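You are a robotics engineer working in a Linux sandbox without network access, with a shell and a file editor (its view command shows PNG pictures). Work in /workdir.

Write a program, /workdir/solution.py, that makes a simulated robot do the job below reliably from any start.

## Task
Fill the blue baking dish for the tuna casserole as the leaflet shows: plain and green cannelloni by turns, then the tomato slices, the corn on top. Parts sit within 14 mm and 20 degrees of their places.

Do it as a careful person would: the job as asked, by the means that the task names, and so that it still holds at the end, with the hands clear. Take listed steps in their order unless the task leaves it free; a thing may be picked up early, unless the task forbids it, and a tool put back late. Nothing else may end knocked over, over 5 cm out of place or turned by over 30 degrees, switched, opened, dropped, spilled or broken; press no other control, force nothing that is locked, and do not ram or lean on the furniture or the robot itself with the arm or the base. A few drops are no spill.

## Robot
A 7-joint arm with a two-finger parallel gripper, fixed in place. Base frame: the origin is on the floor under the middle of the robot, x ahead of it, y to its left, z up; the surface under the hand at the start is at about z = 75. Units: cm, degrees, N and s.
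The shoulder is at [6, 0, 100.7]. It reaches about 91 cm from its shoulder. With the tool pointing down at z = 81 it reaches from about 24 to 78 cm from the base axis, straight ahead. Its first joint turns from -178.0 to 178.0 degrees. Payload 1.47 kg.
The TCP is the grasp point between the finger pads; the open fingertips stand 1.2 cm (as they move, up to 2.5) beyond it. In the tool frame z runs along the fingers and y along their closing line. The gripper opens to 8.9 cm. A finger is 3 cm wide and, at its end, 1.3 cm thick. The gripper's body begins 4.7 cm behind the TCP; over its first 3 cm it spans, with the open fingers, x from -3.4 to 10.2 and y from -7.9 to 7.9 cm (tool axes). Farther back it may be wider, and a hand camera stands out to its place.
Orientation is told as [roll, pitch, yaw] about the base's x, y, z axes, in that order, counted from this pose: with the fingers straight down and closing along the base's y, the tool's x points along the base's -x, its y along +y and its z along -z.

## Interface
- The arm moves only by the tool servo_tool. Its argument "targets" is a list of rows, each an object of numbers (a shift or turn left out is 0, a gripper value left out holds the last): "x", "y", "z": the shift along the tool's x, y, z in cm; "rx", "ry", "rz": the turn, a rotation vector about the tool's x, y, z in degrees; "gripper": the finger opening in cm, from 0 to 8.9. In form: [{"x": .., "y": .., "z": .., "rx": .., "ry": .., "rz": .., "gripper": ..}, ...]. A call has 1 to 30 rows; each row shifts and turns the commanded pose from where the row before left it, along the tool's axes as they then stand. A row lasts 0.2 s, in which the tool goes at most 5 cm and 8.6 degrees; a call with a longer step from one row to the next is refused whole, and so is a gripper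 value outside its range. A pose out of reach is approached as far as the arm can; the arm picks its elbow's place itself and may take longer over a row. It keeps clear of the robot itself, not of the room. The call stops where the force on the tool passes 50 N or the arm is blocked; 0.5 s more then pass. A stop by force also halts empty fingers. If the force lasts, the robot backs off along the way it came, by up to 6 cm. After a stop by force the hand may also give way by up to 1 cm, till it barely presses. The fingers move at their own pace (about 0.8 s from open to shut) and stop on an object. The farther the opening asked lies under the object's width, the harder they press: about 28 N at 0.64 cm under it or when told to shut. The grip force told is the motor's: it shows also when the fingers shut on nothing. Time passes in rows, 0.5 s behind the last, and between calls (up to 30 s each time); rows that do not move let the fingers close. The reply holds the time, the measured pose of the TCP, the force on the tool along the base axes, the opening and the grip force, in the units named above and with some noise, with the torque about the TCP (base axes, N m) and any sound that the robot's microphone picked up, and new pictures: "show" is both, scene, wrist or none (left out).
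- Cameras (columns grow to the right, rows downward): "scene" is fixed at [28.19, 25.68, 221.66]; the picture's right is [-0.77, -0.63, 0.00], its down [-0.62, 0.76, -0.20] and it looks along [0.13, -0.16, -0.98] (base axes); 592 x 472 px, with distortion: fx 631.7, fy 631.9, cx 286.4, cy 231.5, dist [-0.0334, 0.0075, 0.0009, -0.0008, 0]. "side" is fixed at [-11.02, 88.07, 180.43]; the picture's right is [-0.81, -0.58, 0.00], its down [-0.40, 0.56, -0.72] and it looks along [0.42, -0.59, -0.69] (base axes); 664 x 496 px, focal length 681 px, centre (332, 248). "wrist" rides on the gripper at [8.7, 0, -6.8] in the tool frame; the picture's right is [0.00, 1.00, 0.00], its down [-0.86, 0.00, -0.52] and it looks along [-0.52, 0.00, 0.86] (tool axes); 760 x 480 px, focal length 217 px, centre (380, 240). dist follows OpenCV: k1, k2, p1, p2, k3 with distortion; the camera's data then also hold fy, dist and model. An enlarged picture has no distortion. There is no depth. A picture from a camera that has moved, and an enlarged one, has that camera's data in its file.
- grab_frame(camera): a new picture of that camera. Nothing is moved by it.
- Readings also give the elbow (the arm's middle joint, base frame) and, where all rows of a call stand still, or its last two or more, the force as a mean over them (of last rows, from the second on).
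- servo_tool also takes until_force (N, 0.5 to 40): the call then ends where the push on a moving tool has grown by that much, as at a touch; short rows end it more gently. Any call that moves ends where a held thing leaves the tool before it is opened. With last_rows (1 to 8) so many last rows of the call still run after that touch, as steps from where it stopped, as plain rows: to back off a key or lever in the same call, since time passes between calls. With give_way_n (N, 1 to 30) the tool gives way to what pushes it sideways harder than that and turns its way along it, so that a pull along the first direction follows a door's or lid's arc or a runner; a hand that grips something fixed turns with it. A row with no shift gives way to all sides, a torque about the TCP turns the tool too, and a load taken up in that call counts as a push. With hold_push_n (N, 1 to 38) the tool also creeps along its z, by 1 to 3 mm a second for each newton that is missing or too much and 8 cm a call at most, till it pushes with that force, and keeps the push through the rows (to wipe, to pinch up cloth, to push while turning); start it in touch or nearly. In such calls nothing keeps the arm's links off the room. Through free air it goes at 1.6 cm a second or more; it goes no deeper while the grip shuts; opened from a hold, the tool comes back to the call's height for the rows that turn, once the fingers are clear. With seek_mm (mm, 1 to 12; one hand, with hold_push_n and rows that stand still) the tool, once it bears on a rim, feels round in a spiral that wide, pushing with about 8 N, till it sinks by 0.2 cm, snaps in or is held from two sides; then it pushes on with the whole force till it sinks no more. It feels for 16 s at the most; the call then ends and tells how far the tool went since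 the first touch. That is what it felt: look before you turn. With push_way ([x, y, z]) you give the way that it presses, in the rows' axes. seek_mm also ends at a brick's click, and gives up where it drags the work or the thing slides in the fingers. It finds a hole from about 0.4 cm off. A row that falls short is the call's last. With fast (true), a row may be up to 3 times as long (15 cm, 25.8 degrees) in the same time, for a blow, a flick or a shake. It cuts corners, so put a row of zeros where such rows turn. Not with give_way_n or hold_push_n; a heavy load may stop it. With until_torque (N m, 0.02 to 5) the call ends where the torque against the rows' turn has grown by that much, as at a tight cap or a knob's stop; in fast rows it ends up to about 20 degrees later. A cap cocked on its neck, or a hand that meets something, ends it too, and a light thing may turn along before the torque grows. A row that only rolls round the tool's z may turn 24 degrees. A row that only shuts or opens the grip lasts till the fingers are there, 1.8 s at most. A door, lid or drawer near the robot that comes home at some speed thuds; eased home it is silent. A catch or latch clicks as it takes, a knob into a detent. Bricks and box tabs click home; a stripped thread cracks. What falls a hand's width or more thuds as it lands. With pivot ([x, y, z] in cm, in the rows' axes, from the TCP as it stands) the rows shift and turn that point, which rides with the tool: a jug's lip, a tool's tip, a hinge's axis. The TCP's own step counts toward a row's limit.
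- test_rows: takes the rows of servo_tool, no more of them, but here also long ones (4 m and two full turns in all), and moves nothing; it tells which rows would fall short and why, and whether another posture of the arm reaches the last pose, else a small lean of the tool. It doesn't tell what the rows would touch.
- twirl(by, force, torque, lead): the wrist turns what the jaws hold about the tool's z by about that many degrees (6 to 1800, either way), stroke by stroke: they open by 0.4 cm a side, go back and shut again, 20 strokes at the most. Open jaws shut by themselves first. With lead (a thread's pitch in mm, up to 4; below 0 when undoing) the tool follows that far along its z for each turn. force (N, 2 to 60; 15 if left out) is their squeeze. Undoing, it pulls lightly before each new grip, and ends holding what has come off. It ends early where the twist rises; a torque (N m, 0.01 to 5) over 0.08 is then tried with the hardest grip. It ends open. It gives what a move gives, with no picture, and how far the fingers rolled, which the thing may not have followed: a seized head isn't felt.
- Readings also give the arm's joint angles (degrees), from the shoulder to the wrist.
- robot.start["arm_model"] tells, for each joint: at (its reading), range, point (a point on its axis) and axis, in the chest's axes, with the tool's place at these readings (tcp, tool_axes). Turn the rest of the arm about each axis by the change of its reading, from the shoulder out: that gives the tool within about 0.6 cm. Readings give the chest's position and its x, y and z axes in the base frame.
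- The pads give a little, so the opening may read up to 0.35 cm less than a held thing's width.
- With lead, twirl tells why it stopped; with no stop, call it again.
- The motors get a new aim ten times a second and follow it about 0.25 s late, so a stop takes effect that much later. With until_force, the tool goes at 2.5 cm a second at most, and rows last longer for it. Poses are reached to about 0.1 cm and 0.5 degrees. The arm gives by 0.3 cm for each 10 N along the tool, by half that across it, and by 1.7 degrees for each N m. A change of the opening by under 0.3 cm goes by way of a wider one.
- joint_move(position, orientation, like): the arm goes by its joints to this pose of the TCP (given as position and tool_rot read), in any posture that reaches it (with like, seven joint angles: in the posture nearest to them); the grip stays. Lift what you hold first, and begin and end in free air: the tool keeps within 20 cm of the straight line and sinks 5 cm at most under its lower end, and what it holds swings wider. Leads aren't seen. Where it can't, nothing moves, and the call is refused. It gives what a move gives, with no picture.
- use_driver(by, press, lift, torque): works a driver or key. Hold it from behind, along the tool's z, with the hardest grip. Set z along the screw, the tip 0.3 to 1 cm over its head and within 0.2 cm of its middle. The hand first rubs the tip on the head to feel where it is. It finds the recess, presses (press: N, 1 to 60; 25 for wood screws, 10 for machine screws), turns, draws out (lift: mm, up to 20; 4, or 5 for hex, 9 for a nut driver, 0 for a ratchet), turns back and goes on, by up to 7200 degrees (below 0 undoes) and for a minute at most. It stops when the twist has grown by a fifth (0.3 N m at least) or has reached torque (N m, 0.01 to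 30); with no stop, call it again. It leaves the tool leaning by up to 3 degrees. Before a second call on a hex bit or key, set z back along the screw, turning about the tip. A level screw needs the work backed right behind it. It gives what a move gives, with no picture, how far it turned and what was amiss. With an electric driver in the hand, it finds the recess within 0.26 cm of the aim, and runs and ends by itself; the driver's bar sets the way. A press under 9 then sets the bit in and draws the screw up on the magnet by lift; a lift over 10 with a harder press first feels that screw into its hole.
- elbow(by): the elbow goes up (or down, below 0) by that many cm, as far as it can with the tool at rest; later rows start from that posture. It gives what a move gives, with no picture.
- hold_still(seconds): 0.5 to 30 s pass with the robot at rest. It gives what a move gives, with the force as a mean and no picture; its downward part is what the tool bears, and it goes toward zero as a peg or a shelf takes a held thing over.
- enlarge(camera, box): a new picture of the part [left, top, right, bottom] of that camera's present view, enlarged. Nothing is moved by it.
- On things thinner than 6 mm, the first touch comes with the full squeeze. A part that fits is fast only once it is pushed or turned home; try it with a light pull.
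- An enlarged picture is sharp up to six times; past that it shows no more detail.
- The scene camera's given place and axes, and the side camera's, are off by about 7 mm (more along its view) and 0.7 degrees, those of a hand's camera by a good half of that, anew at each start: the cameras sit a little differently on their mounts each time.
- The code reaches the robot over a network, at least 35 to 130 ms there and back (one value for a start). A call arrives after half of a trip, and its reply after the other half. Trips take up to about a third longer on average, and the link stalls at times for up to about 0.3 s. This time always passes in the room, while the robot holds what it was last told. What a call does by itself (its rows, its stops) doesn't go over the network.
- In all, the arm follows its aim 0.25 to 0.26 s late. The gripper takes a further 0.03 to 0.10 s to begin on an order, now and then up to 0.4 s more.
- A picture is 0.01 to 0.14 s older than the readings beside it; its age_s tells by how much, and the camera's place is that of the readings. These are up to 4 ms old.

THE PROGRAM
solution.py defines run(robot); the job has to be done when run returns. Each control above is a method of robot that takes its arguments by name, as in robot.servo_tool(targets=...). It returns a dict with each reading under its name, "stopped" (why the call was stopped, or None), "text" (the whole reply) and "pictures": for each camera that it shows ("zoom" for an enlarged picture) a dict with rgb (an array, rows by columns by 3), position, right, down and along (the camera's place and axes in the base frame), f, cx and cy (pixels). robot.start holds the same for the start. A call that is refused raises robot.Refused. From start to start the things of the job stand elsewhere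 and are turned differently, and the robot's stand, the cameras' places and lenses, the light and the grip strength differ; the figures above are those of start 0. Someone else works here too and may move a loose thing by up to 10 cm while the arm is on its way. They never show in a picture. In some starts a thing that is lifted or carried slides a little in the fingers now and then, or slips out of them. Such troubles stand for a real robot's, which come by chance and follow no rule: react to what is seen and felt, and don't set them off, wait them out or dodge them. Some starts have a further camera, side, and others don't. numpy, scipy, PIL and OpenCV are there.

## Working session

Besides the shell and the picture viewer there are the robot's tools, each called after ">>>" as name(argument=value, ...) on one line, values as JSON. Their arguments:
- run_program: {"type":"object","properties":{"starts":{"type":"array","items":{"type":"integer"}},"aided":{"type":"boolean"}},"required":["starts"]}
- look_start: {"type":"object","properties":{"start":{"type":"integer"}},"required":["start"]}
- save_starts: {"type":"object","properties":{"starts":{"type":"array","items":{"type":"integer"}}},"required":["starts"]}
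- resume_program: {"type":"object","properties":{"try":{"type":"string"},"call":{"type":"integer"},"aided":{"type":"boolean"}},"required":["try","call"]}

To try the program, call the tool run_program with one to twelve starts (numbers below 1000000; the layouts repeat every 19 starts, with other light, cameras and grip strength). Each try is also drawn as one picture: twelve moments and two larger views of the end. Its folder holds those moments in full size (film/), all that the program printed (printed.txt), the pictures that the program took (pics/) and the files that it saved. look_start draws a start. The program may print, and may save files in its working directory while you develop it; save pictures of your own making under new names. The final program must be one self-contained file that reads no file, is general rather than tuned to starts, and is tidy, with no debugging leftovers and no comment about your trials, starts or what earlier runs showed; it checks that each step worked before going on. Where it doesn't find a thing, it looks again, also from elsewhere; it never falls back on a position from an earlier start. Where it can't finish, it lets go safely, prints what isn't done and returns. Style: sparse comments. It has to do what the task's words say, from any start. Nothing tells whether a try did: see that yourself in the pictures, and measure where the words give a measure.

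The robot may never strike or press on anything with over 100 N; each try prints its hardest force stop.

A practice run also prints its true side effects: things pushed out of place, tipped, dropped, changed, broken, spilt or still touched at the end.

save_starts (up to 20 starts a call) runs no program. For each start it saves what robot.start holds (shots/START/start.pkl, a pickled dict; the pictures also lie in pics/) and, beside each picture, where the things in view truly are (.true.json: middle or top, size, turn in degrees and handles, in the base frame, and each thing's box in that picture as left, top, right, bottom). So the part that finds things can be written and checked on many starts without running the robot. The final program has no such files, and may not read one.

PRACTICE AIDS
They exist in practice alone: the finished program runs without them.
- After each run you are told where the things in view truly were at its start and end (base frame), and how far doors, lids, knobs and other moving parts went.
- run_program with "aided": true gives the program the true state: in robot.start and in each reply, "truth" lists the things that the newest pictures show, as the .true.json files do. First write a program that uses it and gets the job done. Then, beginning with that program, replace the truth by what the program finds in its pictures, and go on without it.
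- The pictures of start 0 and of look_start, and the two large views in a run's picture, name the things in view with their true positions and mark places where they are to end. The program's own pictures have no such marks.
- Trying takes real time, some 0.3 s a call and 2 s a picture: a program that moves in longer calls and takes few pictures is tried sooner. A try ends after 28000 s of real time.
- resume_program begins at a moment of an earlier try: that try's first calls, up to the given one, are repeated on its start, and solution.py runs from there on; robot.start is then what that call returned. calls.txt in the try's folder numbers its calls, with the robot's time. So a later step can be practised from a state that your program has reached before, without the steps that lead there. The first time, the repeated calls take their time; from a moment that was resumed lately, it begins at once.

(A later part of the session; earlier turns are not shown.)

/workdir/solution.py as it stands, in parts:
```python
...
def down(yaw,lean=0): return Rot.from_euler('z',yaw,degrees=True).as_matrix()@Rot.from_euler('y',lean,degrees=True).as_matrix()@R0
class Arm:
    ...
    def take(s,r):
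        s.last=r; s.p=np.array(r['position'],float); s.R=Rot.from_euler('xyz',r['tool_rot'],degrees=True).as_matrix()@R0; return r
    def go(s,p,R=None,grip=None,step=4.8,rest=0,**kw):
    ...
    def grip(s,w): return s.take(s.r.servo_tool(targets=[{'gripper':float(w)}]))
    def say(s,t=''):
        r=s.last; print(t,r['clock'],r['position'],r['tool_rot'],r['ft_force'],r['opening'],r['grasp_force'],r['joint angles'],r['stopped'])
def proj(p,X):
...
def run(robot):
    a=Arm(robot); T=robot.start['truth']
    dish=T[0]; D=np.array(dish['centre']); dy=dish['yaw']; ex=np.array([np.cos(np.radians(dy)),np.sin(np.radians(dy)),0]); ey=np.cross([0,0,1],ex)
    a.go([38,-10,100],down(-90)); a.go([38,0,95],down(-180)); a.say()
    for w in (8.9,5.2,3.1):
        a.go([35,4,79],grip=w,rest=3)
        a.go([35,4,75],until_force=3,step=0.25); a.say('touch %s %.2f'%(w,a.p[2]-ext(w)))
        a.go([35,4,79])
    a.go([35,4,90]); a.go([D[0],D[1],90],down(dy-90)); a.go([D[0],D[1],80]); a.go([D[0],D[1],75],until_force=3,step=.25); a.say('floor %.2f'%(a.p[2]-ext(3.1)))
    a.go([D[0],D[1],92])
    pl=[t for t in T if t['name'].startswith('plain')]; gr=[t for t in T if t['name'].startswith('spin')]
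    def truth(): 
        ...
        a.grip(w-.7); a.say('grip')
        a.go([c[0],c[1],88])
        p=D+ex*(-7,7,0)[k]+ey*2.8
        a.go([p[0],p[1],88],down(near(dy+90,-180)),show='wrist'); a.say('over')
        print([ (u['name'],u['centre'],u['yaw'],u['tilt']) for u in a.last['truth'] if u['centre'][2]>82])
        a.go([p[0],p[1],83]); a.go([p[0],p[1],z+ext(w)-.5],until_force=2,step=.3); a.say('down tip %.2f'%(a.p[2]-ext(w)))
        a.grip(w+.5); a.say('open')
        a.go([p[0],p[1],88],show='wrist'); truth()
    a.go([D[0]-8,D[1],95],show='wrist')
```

>>> run_program(starts=[14], aided=true)

```text
start 14: the program ran to its end; ended at 158 s after 157 calls; force stops 0; side effects: none; picture: runs/005_start14/film.png
truly, at the start (base frame, cm): blue baking dish middle [48.3, -5.0, 78.1], turned -85.0 degrees; plain cannelloni middle [37.8, 27.2, 77.2], turned -88.0 degrees; spinach cannelloni middle [43.1, 34.5, 76.2], turned 96.0 degrees; plain cannelloni middle [37.8, 21.0, 77.2], turned -89.0 degrees; spinach cannelloni middle [51.6, 21.0, 77.2], turned -88.0 degrees; plain cannelloni middle [34.2, 11.2, 77.2], turned 166.0 degrees; spinach cannelloni middle [51.6, 14.8, 77.2], turned -90.0 degrees; tomato slice middle [31.2, -9.3, 75.5], turned -96.0 degrees; corn wheel middle [66.0, -27.2, 75.9], turned -11.0 degrees; tomato slice middle [40.7, -26.6, 76.3], turned 124.0 degrees; corn wheel middle [53.7, -25.7, 76.7], turned 39.0 degrees; tomato slice middle [33.4, -34.4, 76.3], turned 144.0 degrees; corn wheel middle [48.4, -34.4, 76.7], turned 91.0 degrees; tomato slice middle [40.7, -34.4, 76.3], turned 137.0 degrees; corn wheel middle [32.8, -27.0, 76.7], turned -79.0 degrees; tomato slice middle [29.6, -44.4, 76.3], turned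 180.0 degrees
truly, at the end (base frame, cm): blue baking dish middle [48.3, -5.0, 78.1], turned -85.0 degrees; plain cannelloni middle [37.8, 27.2, 77.2], turned -88.0 degrees; spinach cannelloni middle [43.1, 34.5, 76.2], turned 96.0 degrees; plain cannelloni middle [37.8, 21.0, 77.2], turned -89.0 degrees; spinach cannelloni middle [51.6, 21.0, 77.2], turned -88.0 degrees; plain cannelloni middle [34.2, 11.2, 77.2], turned 166.0 degrees; spinach cannelloni middle [51.6, 14.8, 77.2], turned -90.0 degrees; tomato slice middle [31.2, -9.3, 75.5], turned -96.0 degrees; corn wheel middle [66.0, -27.2, 75.9], turned -11.0 degrees; tomato slice middle [38.8, -27.4, 76.3], turned 126.0 degrees; corn wheel middle [51.7, -26.0, 76.7], turned 42.0 degrees; tomato slice middle [35.4, -27.6, 77.1], turned 132.0 degrees; corn wheel middle [46.7, -35.0, 76.7], turned 95.0 degrees; tomato slice middle [39.6, -35.8, 76.3], turned 142.0 degrees; corn wheel middle [30.8, -28.1, 76.7], turned -76.0 degrees; tomato slice middle [27.6, -45.7, 76.1], turned 178.0 degrees
2.25, -20.97, 84.03] [-7.9, 14.7, -82.7] [-0.3, 0.2, -0.1] 4.49 0.0 [-156.0, -115.7, 59.0, 114.6, 93.5, 141.8, 175.4] None
open 119.9 [42.25, -20.96, 84.04] [-7.9, 14.7, -82.7] [0.0, -0.9, 0.7] 5.67 0.1 [-156.0, -115.6, 59.0, 114.6, 93.5, 141.8, 175.4] None
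    blue b [ 0.   0.  78.1] 0.0 0
at 124.0 [33.4, -34.56, 78.51] [-7.4, 14.8, -82.4] [1.3, 1.7, 6.7] 6.84 1.7 [-166.9, -95.1, 82.6, 111.1, 80.4, 110.8, 160.9] None
grip 125.8 [33.42, -34.62, 78.75] [-7.0, 14.3, -82.2] [1.3, 1.7, 12.2] 5.16 27.3 [-166.7, -95.0, 82.3, 111.5, 80.5, 110.6, 160.7] None
over 128.2 [36.19, -29.52, 87.68] [-8.6, 11.9, -97.9] [-0.6, -0.2, -0.9] 5.16 27.3 [-174.0, -115.5, 51.5, 112.6, 91.6, 145.2, 175.4] None
[('tomato slice', [35.8, -30.1, 85.3], 132.0, 3)]
down tip 84.74 133.9 [36.91, -26.84, 86.97] [-9.0, 12.4, -96.5] [-0.1, 0.1, -0.6] 5.16 27.3 [-168.3, -115.8, 53.7, 115.3, 89.8, 144.5, 175.6] None
open 134.9 [36.92, -26.84, 86.97] [-9.0, 12.4, -96.0] [0.1, 0.3, -0.6] 5.71 0.1 [-168.2, -115.8, 53.7, 115.2, 89.7, 144.4, 175.2] None
    blue b [ 0.   0.  78.1] 0.0 0
at 137.4 [37.12, -26.47, 86.94] [-9.0, 12.4, -96.0] [0.3, -0.6, 0.7] 5.71 0.1 [-167.6, -115.8, 53.8, 115.4, 89.7, 144.5, 175.6] None
grip 138.3 [37.12, -26.48, 86.94] [-9.2, 12.9, -96.0] [-0.5, -0.1, 0.4] 3.52 0.1 [-167.9, -115.5, 53.9, 114.9, 89.5, 144.7, 175.5] None
over 139.9 [37.1, -26.36, 87.05] [-9.2, 12.9, -96.0] [-0.1, 0.0, 0.0] 3.52 0.0 [-167.8, -115.5, 53.8, 115.1, 89.3, 144.8, 175.4] None
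[]
down tip 84.55 145.6 [37.61, -23.44, 86.91] [-9.3, 13.4, -94.5] [0.5, -0.6, 0.2] 3.52 0.0 [-162.3, -115.5, 55.0, 117.8, 87.3, 144.8, 175.5] None
open 146.6 [37.61, -23.45, 86.9] [-9.3, 13.4, -94.5] [0.1, -0.4, 0.4] 4.75 0.2 [-162.3, -115.6, 55.0, 117.8, 87.3, 144.8, 175.5] None
    blue b [ 0.   0.  78.1] 0.0 0
at 149.0 [37.74, -22.99, 87.01] [-9.3, 13.3, -94.1] [0.5, 0.3, 0.5] 5.83 0.0 [-161.6, -115.6, 54.8, 118.1, 86.9, 145.0, 175.3] None
grip 150.2 [37.74, -22.99, 87.01] [-9.3, 13.3, -94.1] [0.4, 0.9, -0.2] 3.5 0.1 [-161.6, -115.6, 54.8, 118.1, 86.9, 145.0, 175.3] None
over 151.7 [37.89, -22.97, 87.04] [-9.8, 13.2, -93.7] [-0.8, 0.5, -0.5] 3.5 0.0 [-161.5, -115.6, 54.7, 117.5, 86.7, 144.8, 175.2] None
[]
down tip 84.56 155.5 [38.22, -22.31, 86.92] [-10.0, 13.7, -93.2] [0.7, -0.3, 0.4] 3.5 0.1 [-160.6, -115.5, 55.0, 117.5, 86.6, 145.1, 175.5] None
open 156.5 [38.22, -22.31, 86.93] [-10.0, 13.7, -93.2] [-0.4, -0.2, 0.0] 4.71 0.1 [-160.6, -115.5, 55.0, 117.5, 86.6, 145.1, 175.5] None
    blue b [ 0.   0.  78.1] 0.0 0
```

```bash
cd /workdir; head -14 runs/005_start14/printed.txt | cut -c1-200
```

```text
 3.6 [37.99, -9.9, 100.02] [-0.1, -0.3, -90.5] [-0.1, 0.4, 0.1] 8.88 0.1 [-153.3, -114.9, 26.4, 125.8, 71.5, 154.6, 175.1] None
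touch 8.9 97.29 9.1 [37.09, -8.97, 98.49] [-0.5, 1.0, -89.6] [0.1, -0.8, -1.4] 8.88 0.1 [-148.4, -116.0, 29.9, 129.2, 70.0, 152.7, 174.9] None
touch 5.2 95.12 15.0 [36.36, -8.27, 97.35] [-0.7, 2.0, -88.6] [0.2, 0.3, 0.2] 5.19 0.0 [-143.1, -115.9, 33.7, 132.0, 69.0, 149.9, 175.3] None
touch 3.1 93.62 21.5 [35.64, -7.56, 96.08] [-1.4, 2.9, -87.5] [0.7, 0.1, -0.6] 3.07 0.0 [-138.6, -116.2, 37.0, 134.4, 68.1, 148.0, 175.3] None
floor 92.70 28.8 [35.75, -7.61, 95.16] [-1.7, 4.3, -86.5] [-0.2, -0.4, -0.3] 3.07 0.1 [-137.3, -116.0, 39.4, 134.9, 69.2, 147.5, 175.1] None
at 31.8 [35.89, -7.37, 95.14] [-1.7, 4.8, -86.5] [-0.5, -0.5, -0.1] 4.99 0.0 [-137.2, -115.7, 39.6, 134.6, 69.3, 147.8, 175.4] None
grip 33.4 [35.89, -7.38, 95.14] [-1.7, 4.8, -86.5] [-0.2, -0.5, 0.2] 2.42 0.1 [-137.2, -115.7, 39.6, 134.6, 69.3, 147.7, 175.4] None
over 34.9 [35.82, -7.08, 95.28] [-1.7, 4.8, -86.6] [0.0, 0.2, -0.1] 2.42 0.0 [-136.8, -115.7, 39.4, 134.7, 68.9, 147.9, 175.6] None
[]
down tip 92.39 38.6 [36.06, -6.74, 94.85] [-2.4, 5.7, -86.1] [-0.1, -0.2, 0.4] 2.42 0.2 [-136.3, -115.8, 40.2, 134.2, 69.3, 148.4, 175.7] None
open 39.6 [36.06, -6.73, 94.86] [-2.4, 5.7, -85.6] [0.8, 1.1, -0.4] 3.63 0.1 [-136.2, -115.7, 40.3, 134.2, 69.3, 148.3, 175.3] None
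    blue b [ 0.   0.  78.1] 0.0 0
at 42.1 [36.08, -6.42, 94.84] [-2.5, 6.2, -85.6] [0.3, 0.3, 0.7] 5.02 0.1 [-135.9, -115.5, 40.4, 134.1, 69.1, 148.6, 175.5] None
grip 43.3 [36.08, -6.42, 94.84] [-2.5, 6.2, -85.6] [-0.9, 0.7, 0.1] 2.41 0.0 [-135.9, -115.5, 40.4, 134.1, 69.1, 148.6, 175.5] None
```

```bash
cd /workdir; python3 - <<'E'
s=open('solution.py').read()
s=s.replace("a.go([38,-10,100],down(-90)); a.go([38,0,95],down(-180)); a.say()","a.go(a.p+[0,0,10]); a.take(robot.joint_move(position=[38,0,112],orientation=[0,0,180],like=[0,-20,0,110,0,90,0])); a.say(); a.go([38,0,95],down(-180)); a.say()")
s=s.replace("def say(s,t=''):\n        r=s.last; print(t,r['clock'],r['position'],r['tool_rot'],r['ft_force'],r['opening'],r['grasp_force'],r['joint angles'],r['stopped'])","def say(s,t=''):\n        r=s.last; print(t,r['position'],r['ft_force'],r['opening'],r['grasp_force'],np.int32(r['joint angles']),(r['stopped'] or '')[:30])")
s=s.replace("    a.go([D[0]-8,D[1],95],show='wrist')","    a.go([D[0]-8,D[1],95],show='wrist'); print('.'*3000)")
s=s.replace("[35,4,","[33,0,")
open('solution.py','w').write(s)
E
```

```text
(no output)
```

>>> run_program(starts=[14], aided=true)

```text
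start 14: the program ran to its end; ended at 189 s after 122 calls; force stops 0; side effects: none; picture: runs/006_start14/film.png
truly, at the start (base frame, cm): blue baking dish middle [48.3, -5.0, 78.1], turned -85.0 degrees; plain cannelloni middle [37.8, 27.2, 77.2], turned -88.0 degrees; spinach cannelloni middle [43.1, 34.5, 76.2], turned 96.0 degrees; plain cannelloni middle [37.8, 21.0, 77.2], turned -89.0 degrees; spinach cannelloni middle [51.6, 21.0, 77.2], turned -88.0 degrees; plain cannelloni middle [34.2, 11.2, 77.2], turned 166.0 degrees; spinach cannelloni middle [51.6, 14.8, 77.2], turned -90.0 degrees; tomato slice middle [31.2, -9.3, 75.5], turned -96.0 degrees; corn wheel middle [66.0, -27.2, 75.9], turned -11.0 degrees; tomato slice middle [40.7, -26.6, 76.3], turned 124.0 degrees; corn wheel middle [53.7, -25.7, 76.7], turned 39.0 degrees; tomato slice middle [33.4, -34.4, 76.3], turned 144.0 degrees; corn wheel middle [48.4, -34.4, 76.7], turned 91.0 degrees; tomato slice middle [40.7, -34.4, 76.3], turned 137.0 degrees; corn wheel middle [32.8, -27.0, 76.7], turned -79.0 degrees; tomato slice middle [29.6, -44.4, 76.3], turned 180.0 degrees
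truly, at the end (base frame, cm): blue baking dish middle [48.3, -5.0, 78.1], turned -84.0 degrees; plain cannelloni middle [47.6, 3.5, 76.8], turned -85.0 degrees; spinach cannelloni middle [47.8, 0.3, 76.8], turned 94.0 degrees; plain cannelloni middle [48.1, -3.2, 76.8], turned -85.0 degrees; spinach cannelloni middle [48.7, -6.4, 76.8], turned -85.0 degrees; plain cannelloni middle [49.0, -9.7, 76.8], turned 92.0 degrees; spinach cannelloni middle [49.2, -13.3, 76.8], turned -85.0 degrees; tomato slice middle [50.4, 2.1, 78.5], turned -70.0 degrees; corn wheel middle [50.4, 2.2, 79.9], turned 18.0 degrees; tomato slice middle [51.7, -12.0, 78.5], turned 166.0 degrees; corn wheel middle [51.4, -11.6, 79.9], turned 72.0 degrees; tomato slice middle [51.1, -4.9, 78.5], turned -160.0 degrees; corn wheel middle [48.4, -34.4, 76.7], turned 91.0 degrees; tomato slice middle [40.7, -34.4, 76.3], turned 137.0 degrees; corn wheel middle [32.8, -27.0, 76.7], turned -79.0 degrees; tomato slice middle [29.6, -44.4, 76.3], turned 180.0 degrees
....................................................................................................................................................................................................................................................................................................................................................................................................................................................................................................................................................................................................................................................................................................................................................................................................................................................................................................................................................................................................................................................................................................................................................................................................................................................................................................................................................................................................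...............................................................................................................................................................................................................................................................................................................................................................................................................................................................................................................................................................................................................................................................................................................................................................................................................................................................................................................................................................................................................................................................................................................................................................................................
```

```bash
cd /workdir; grep -v '^    ' runs/006_start14/printed.txt | cut -c1-130 | head -72; grep '^    ' runs/006_start14/printed.txt | tail -12; ls runs/006_start14/pics | grep png | tr '\n' ' '
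```

```text
 [38.0, 0.02, 112.02] [-0.3, -0.6, -0.1] 8.88 0.1 [  0 -29   0 119   0  90   0] 
 [37.74, 0.04, 95.15] [0.0, 0.2, -0.2] 8.88 0.1 [  0 -29   0 146   0  62   0] 
touch 8.9 75.03 [33.08, -0.03, 76.23] [0.2, 0.2, 0.1] 8.88 0.0 [  0  -9   0 169   0  19   0] stopped in row 13: the force o
touch 5.2 75.04 [33.13, 0.16, 77.27] [0.0, 0.0, 0.0] 5.19 0.0 [  0 -12   0 169   0  22   0] stopped in row 9: the force on
touch 3.1 75.01 [33.0, 0.03, 77.47] [-0.2, -0.2, 0.6] 3.08 0.0 [  0 -13   0 169   0  23   0] stopped in row 7: the force on
floor 75.65 [48.22, -5.11, 78.11] [-0.1, -0.2, 0.7] 3.08 0.1 [ -2  11  -4 137   1  31 -13] stopped in row 10: the force o
at [37.79, 27.23, 79.12] [-0.4, 0.5, 0.4] 4.99 0.0 [ 18   9  21 139  -6  32  43] 
grip [37.78, 27.22, 79.1] [1.2, -0.1, -0.3] 3.13 27.4 [ 18   9  21 139  -6  32  43] 
over [47.83, 3.42, 88.24] [-0.1, -0.6, -0.5] 3.1 27.2 [  1  -2   2 135   0  47   0] 
[('plain cannelloni', [47.8, 3.4, 86.3], -85.0, 0)]
down tip 76.80 [47.57, 3.24, 79.26] [0.7, -1.9, -0.8] 3.1 27.5 [  1   8   2 139   0  32   0] stopped in row 14: the force o
open [47.64, 3.11, 79.33] [-0.6, -3.8, 0.6] 3.53 0.0 [  1   8   2 139   0  32   0] 
at [43.06, 34.36, 77.94] [0.6, 1.0, -0.4] 4.97 0.1 [ 25  24  18 119 -12  37  45] 
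grip [43.05, 34.34, 77.95] [0.6, 0.4, 0.3] 3.1 27.0 [ 25  24  18 120 -12  37  45] 
over [48.03, 0.24, 88.06] [0.1, -0.4, 0.0] 3.1 27.2 [  0  -2   0 135   0  47  -4] 
[('spinach cannelloni', [48.1, 0.2, 86.3], 95.0, 0)]
down tip 77.90 [47.81, 0.15, 80.36] [0.8, -0.4, 0.9] 3.1 26.9 [  0   6   0 139   0  33  -4] stopped in row 10: the force o
open [47.81, 0.15, 80.37] [-0.6, 0.5, -0.2] 3.61 0.1 [  0   6   0 139   0  33  -5] 
at [37.9, 20.84, 79.31] [-0.2, 0.6, 0.4] 4.99 0.1 [ 13   2  19 147  -1  30  33] 
grip [37.86, 20.83, 79.3] [-0.8, 0.5, -0.3] 3.12 27.3 [ 13   2  19 147  -1  30  33] 
over [48.25, -3.21, 88.16] [0.7, -0.7, -2.0] 3.12 27.3 [ -2  -2  -1 134   0  47  -9] 
[('plain cannelloni', [48.2, -3.2, 86.0], -85.0, 0)]
down tip 77.78 [48.21, -3.32, 80.24] [-0.6, -0.6, 0.7] 3.08 27.3 [ -2   7  -1 138   0  33 -10] stopped in row 10: the force o
open [48.22, -3.32, 80.25] [-0.1, -1.0, 1.1] 3.6 0.1 [ -2   7  -1 138   0  33 -10] 
at [51.54, 21.25, 79.36] [0.6, -0.1, -0.4] 4.98 0.1 [ 14  21  10 120  -6  38  27] 
grip [51.49, 21.22, 79.33] [0.0, 0.1, -0.4] 3.12 27.5 [ 14  21  10 120  -6  38  27] 
over [48.6, -6.77, 88.08] [0.2, 0.6, -0.8] 3.12 27.5 [ -5   0  -3 133   0  47 -14] 
[('spinach cannelloni', [48.7, -6.8, 85.9], -85.0, 0)]
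down tip 77.90 [48.6, -6.51, 80.36] [1.0, -0.8, 0.3] 3.12 27.6 [ -5   8  -3 136   0  34 -14] stopped in row 11: the force o
open [48.6, -6.51, 80.37] [0.8, -0.3, 0.1] 3.62 0.0 [ -5   8  -3 136   0  34 -14] 
at [34.07, 11.18, 78.99] [0.2, -0.2, -0.9] 5.02 0.0 [ 16 -10   5 162   3  27 -56] 
grip [34.09, 11.16, 79.0] [0.2, 0.3, 0.2] 3.12 27.6 [ 16 -10   5 162   3  27 -56] 
over [49.21, -10.11, 87.97] [0.3, -0.2, -0.4] 3.12 27.4 [ -6   1  -6 130   0  47 -18] 
[('plain cannelloni', [49.3, -10.1, 86.2], 95.0, 10)]
down tip 77.75 [48.8, -10.19, 80.21] [0.1, -0.8, 0.7] 3.12 27.1 [ -6  10  -6 134   1  34 -19] stopped in row 11: the force o
open [48.79, -10.2, 80.21] [0.6, 0.4, 0.0] 3.57 0.0 [ -6  10  -6 134   1  34 -19] 
at [51.49, 14.79, 79.13] [1.0, -0.5, 0.4] 4.98 0.0 [ 10  17   7 126  -3  36  20] 
grip [51.46, 14.78, 79.21] [0.7, 0.2, 0.9] 3.11 27.6 [ 10  17   7 126  -3  36  20] 
over [48.96, -13.1, 87.95] [0.5, -0.9, -1.0] 3.11 27.5 [ -9   2  -8 129   0  47 -22] 
[('spinach cannelloni', [49.1, -13.1, 85.9], -85.0, 0)]
down tip 77.96 [49.11, -13.32, 80.42] [-0.3, -0.9, 0.2] 3.11 26.9 [ -9  11  -7 132   3  35 -24] stopped in row 10: the force o
open [49.07, -13.1, 80.42] [-1.0, 3.1, -0.1] 3.58 0.1 [ -9  11  -7 132   3  35 -24] 
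at [31.27, -9.32, 77.79] [-0.6, -0.2, 0.0] 6.81 0.0 [-14 -14  -7 169  -4  24   3] 
grip [31.25, -9.31, 77.8] [0.2, 0.9, 0.1] 5.15 26.9 [-14 -14  -7 169  -4  24   3] 
over [50.69, 2.36, 88.11] [-0.3, 0.0, -0.6] 5.15 27.0 [  0   2   3 129   0  48  -2] 
[('tomato slice', [50.6, 2.4, 85.8], -70.0, 0)]
down tip 78.60 [50.47, 2.12, 80.83] [-0.3, -0.1, 1.6] 5.15 27.1 [  0  10   3 133   0  36  -2] stopped in row 9: the force on
open [50.55, 2.25, 80.81] [0.2, -0.3, 0.6] 5.73 0.0 [  0  10   3 133   0  36  -1] 
at [40.67, -26.57, 78.11] [0.7, -0.4, 0.2] 6.78 0.0 [-21  13 -15 135   6  31  -4] 
grip [40.67, -26.57, 78.1] [0.4, -1.3, 0.1] 5.14 27.4 [-21  13 -15 135   6  31  -4] 
over [51.73, -11.62, 88.09] [-0.2, -0.4, -0.1] 5.14 27.1 [ -8   6  -5 123   1  49 -19] 
[('tomato slice', [51.8, -11.6, 86.3], 166.0, 0)]
down tip 78.08 [51.67, -11.99, 80.31] [0.3, -0.2, 0.7] 5.14 27.7 [ -9  15  -5 127   2  37 -21] stopped in row 11: the force o
open [51.66, -11.81, 80.26] [0.2, 3.0, -0.8] 5.68 0.1 [ -9  15  -5 127   2  37 -21] 
at [33.28, -34.49, 78.47] [-0.4, 0.3, -1.2] 6.85 0.1 [-28  14 -22 134   9  32  -7] 
grip [33.28, -34.49, 78.52] [-0.5, -0.1, 0.0] 5.15 27.0 [-28  13 -22 134   9  32  -6] 
over [51.18, -4.39, 87.88] [-0.9, 0.2, 0.7] 5.15 27.2 [ -3   3  -2 128   0  47 -10] 
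[('tomato slice', [51.2, -4.4, 85.6], -160.0, 0)]
down tip 78.50 [51.07, -4.84, 80.73] [0.3, -0.2, 0.1] 5.15 26.9 [ -3  11  -2 131   1  36 -12] stopped in row 9: the force on
open [51.11, -4.85, 80.75] [1.0, 0.9, 0.2] 5.72 0.0 [ -3  11  -2 131   1  36 -12] 
at [65.95, -27.31, 77.82] [-0.2, 1.0, -1.0] 5.72 0.0 [-17  50  -9  75   8  55  -4] 
grip [65.95, -27.39, 77.79] [0.4, -1.3, -0.4] 4.08 22.0 [-17  50  -9  74   8  55  -5] 
over [50.74, 2.21, 87.93] [0.1, -0.4, -0.4] 4.08 21.5 [  2   2   0 129   0  47  -2] 
[('corn wheel', [50.7, 2.2, 86.0], 18.0, 0)]
down tip 79.42 [50.51, 2.16, 81.78] [0.2, -0.2, -0.2] 4.08 21.6 [  2   9   0 133   0  37  -2] stopped in row 6: the force on
open [50.51, 2.16, 81.78] [-0.9, 0.7, -0.4] 4.69 0.1 [  2   9   0 133   0  37  -2] 
at [53.92, -26.0, 78.44] [-0.3, -0.2, 1.0] 5.81 0.0 [-16  29 -12 110   8  41  -5] 
grip [53.87, -25.99, 78.42] [0.0, 1.1, 0.5] 4.16 27.2 [-16  29 -12 110   8  41  -5] 
over [51.75, -11.67, 88.11] [-0.7, 0.1, -0.2] 4.16 26.8 [ -8   6  -6 124   0  49 -19] 
[('corn wheel', [51.5, -11.7, 86.4], 72.0, 0)]
down tip 79.24 [51.69, -11.56, 81.6] [-0.5, 0.2, -0.2] 4.16 27.0 [ -8  13  -5 127   2  39 -20] stopped in row 7: the force on
open [51.7, -11.57, 81.6] [-0.1, 0.2, 0.3] 4.7 0.0 [ -8  13  -5 127   2  39 -20] 
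    blue b [ 0.   0.  78.1] 1.0 0
    plain  [-8.53e+00  4.00e-02  7.68e+01] 0.0 0
    spinac [-5.32e+00 -4.00e-02  7.68e+01] 179.0 0
    plain  [-1.81e+00 -4.00e-02  7.68e+01] 0.0 0
    spinac [ 1.43  0.28 76.8 ] 0.0 0
    plain  [ 4.74  0.29 76.8 ] 177.0 0
    spinac [ 8.35  0.17 76.8 ] 0.0 0
    tomato [-6.89  2.71 78.5 ] 15.0 0
    corn w [-6.99  2.72 79.9 ] 103.0 0
    tomato [ 7.27  2.78 78.5 ] 251.0 0
    corn w [ 6.85  2.51 79.9 ] 157.0 0
    tomato [ 0.14  2.8  78.5 ] -75.0 0
000_scene.png 000_side.png 000_wrist.png 023_wrist.png 024_zoom.png 029_wrist.png 034_wrist.png 035_wrist.png 036_zoom.png 041_wrist.png 046_wrist.png 047_wrist.png 052_wrist.png 058_wrist.png 059_wrist.png 064_wrist.png 069_wrist.png 070_wrist.png 075_wrist.png 080_wrist.png 082_wrist.png 087_wrist.png 092_wrist.png 093_zoom.png 094_wrist.png 095_zoom.png 100_wrist.png 105_wrist.png 106_wrist.png 111_wrist.png 116_wrist.png 117_wrist.png 122_wrist.png 126_wrist.png 127_wrist.png 129_zoom.png 133_wrist.png 138_wrist.png 139_wrist.png 143_wrist.png 148_wrist.png 149_wrist.png 
```

```bash
cd /workdir; cat > dev/tile.py <<'E'
import cv2,sys,numpy as np
# tile.py out cols width files...
out,cols,w=sys.argv[1],int(sys.argv[2]),int(sys.argv[3]); ims=[]
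for f in sys.argv[4:]:
    im=cv2.imread(f); im=cv2.resize(im,(w,int(w*im.shape[0]/im.shape[1])),interpolation=cv2.INTER_AREA)
    cv2.putText(im,f.split('/')[-1][:-4],(4,16),0,.5,(255,0,255),1); ims.append(im)
h=max(i.shape[0] for i in ims); ims=[cv2.copyMakeBorder(i,0,h-i.shape[0],0,0,0) for i in ims]
while len(ims)%cols: ims.append(ims[0]*0)
cv2.imwrite(out,np.vstack([np.hstack(ims[i:i+cols]) for i in range(0,len(ims),cols)]))
E
cd runs/006_start14/pics; python3 ../../../dev/tile.py ../../../view/a.png 3 620 023_wrist.png 024_zoom.png 029_wrist.png 036_zoom.png 075_wrist.png 093_zoom.png 095_zoom.png 122_wrist.png 129_zoom.png 133_wrist.png 148_wrist.png 149_wrist.png
```

```text
(no output)
```

View /workdir/view/a.png

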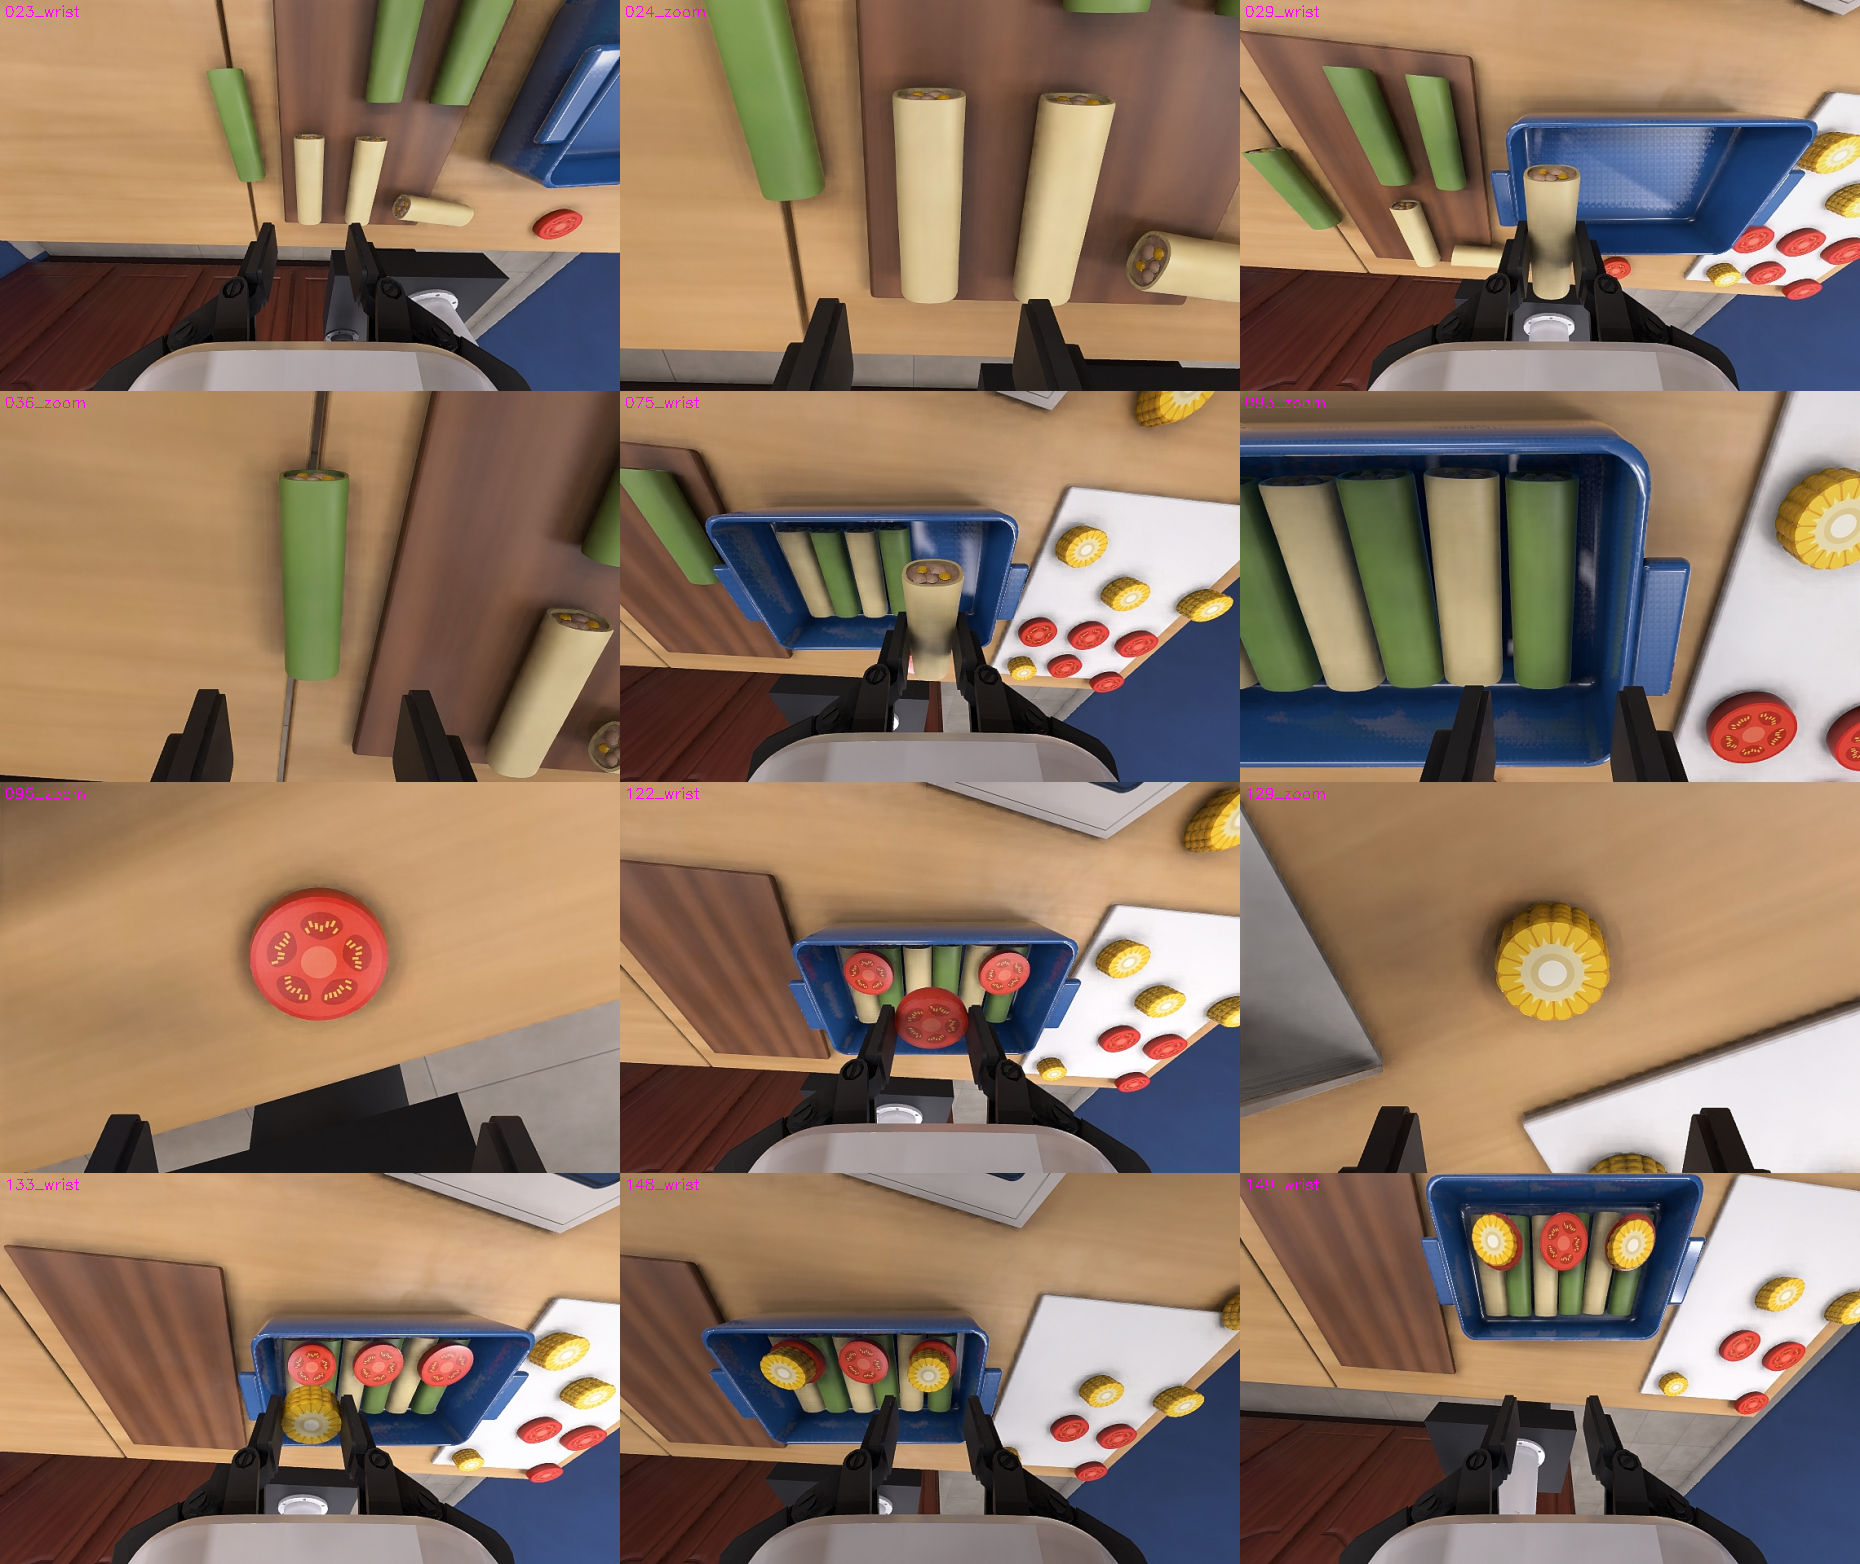

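```bash
cd /workdir; cat > solution.py <<'E'
import numpy as np, pickle
from scipy.spatial.transform import Rotation as Rot
R0=np.diag([-1.,1,-1]); S=np.array([6,0,100.7])
def rv(v): return Rot.from_rotvec(v,degrees=True).as_matrix()
def hand(psi,lean=(0,0)): return rv([lean[1],-lean[0],0])@rv([0,0,psi])@np.diag([1.,-1,-1])
def unit(a): return np.array([np.cos(np.radians(a)),np.sin(np.radians(a))])
def azi(p): return np.degrees(np.arctan2(p[1],p[0]-6))
def split(p,R):
    z=R[:,2]; n=np.hypot(z[0],z[1]); lean=z[:2]/max(n,1e-9)*np.degrees(np.arctan2(n,-z[2]))
    x=rv([lean[1],-lean[0],0]).T@R[:,0]; a=azi(p)
    return a+(np.degrees(np.arctan2(x[1],x[0]))-a+180)%360-180,lean
class Arm:
    def __init__(s,robot): s.r=robot; s.take(robot.start); s.log=[]
    def take(s,r):
        s.last=r; s.p=np.array(r['position'],float); s.R=Rot.from_euler('xyz',r['tool_rot'],degrees=True).as_matrix()@R0; return r
    def go(s,p,psi=None,lean=(0,0),grip=None,**kw):
        p=np.array(p,float); psi0,l0=split(s.p,s.R); psi=psi0 if psi is None else psi; lean=np.array(lean,float)
        n=max(1,int(np.ceil(max(np.linalg.norm(p-s.p)/4.5,np.hypot(psi-psi0,np.linalg.norm(lean-l0))/8))))
        rows=[];Rc=s.R
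        for i in range(1,n+1):
            Rn=hand(psi0+(psi-psi0)*i/n,l0+(lean-l0)*i/n)
            row=dict(zip(['x','y','z','rx','ry','rz'],map(float,[*(Rc.T@(p-s.p)/n),*Rot.from_matrix(Rc.T@Rn).as_rotvec(degrees=True)])))
            if grip is not None: row['gripper']=float(grip)
            rows.append(row); Rc=Rn
        for i in range(0,len(rows),30): r=s.take(s.r.servo_tool(targets=rows[i:i+30],**(kw if i+30>=len(rows) else {})))
        s.log.append((p,s.p,r['joint angles'],r['stopped']))
        return r
def run(robot):
    a=Arm(robot); T=robot.start['truth']; views=[]
    def keep(tag):
        r=a.last; views.append(dict(tag=tag,pic=r['pictures']['wrist'],p=a.p,R=a.R,opening=r['opening'],truth=r.get('truth')))
    D=np.array(T[0]['centre']); az=azi(D)
    a.take(robot.servo_tool(targets=[{'z':-(113-a.p[2])/3}]*3))
    R=hand(az,unit(az)*25)
    a.take(robot.joint_move(position=[*(S[:2]+unit(az)*45),113],orientation=Rot.from_matrix(R@R0.T).as_euler('xyz',degrees=True).tolist(),like=[az,-20,0,110,0,110,0]))
    for d in (0,-35,35):
        a.go([*(S[:2]+unit(az+d)*47),110],az+d,unit(az+d)*25,grip=8.9,show='wrist'); keep('survey')
    a.go([*D[:2],108],az)
    for d,z in ((-75,92),(0,97),(75,92)):
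        a.go([*(D[:2]-unit(az+d)*3),z],az+d,show='wrist'); keep('dish')
    near=[t for t in T[1:] if np.linalg.norm(np.array(t['centre'][:2])-S[:2])<52]
    seen=set(); pick=[]
    for t in sorted(near,key=lambda t:-t['tilt']):
        if sum(u['name']==t['name'] for u in pick)<(2 if t['name'][0] in 'pt' else 1): pick.append(t)
    for t in sorted(pick,key=lambda t:-azi(t['centre'])):
        c=t['centre']; z=azi(c); psi=z if 'cann' not in t['name'] else z+(t['yaw']+90-z+90)%180-90
        a.go([c[0],c[1],87],psi,grip=6,show='wrist'); keep('hover')
        e=[np.round(a.p-[c[0],c[1],87],2)]
        for k in range(2): a.go([c[0],c[1],87],psi); e.append(np.round(a.p-[c[0],c[1],87],2))
        open('err.txt','a').write(str(e)+'\n')
    pickle.dump(dict(views=views,truth=T,log=a.log),open('views.pkl','wb'))
E
```

```text
(no output)
```

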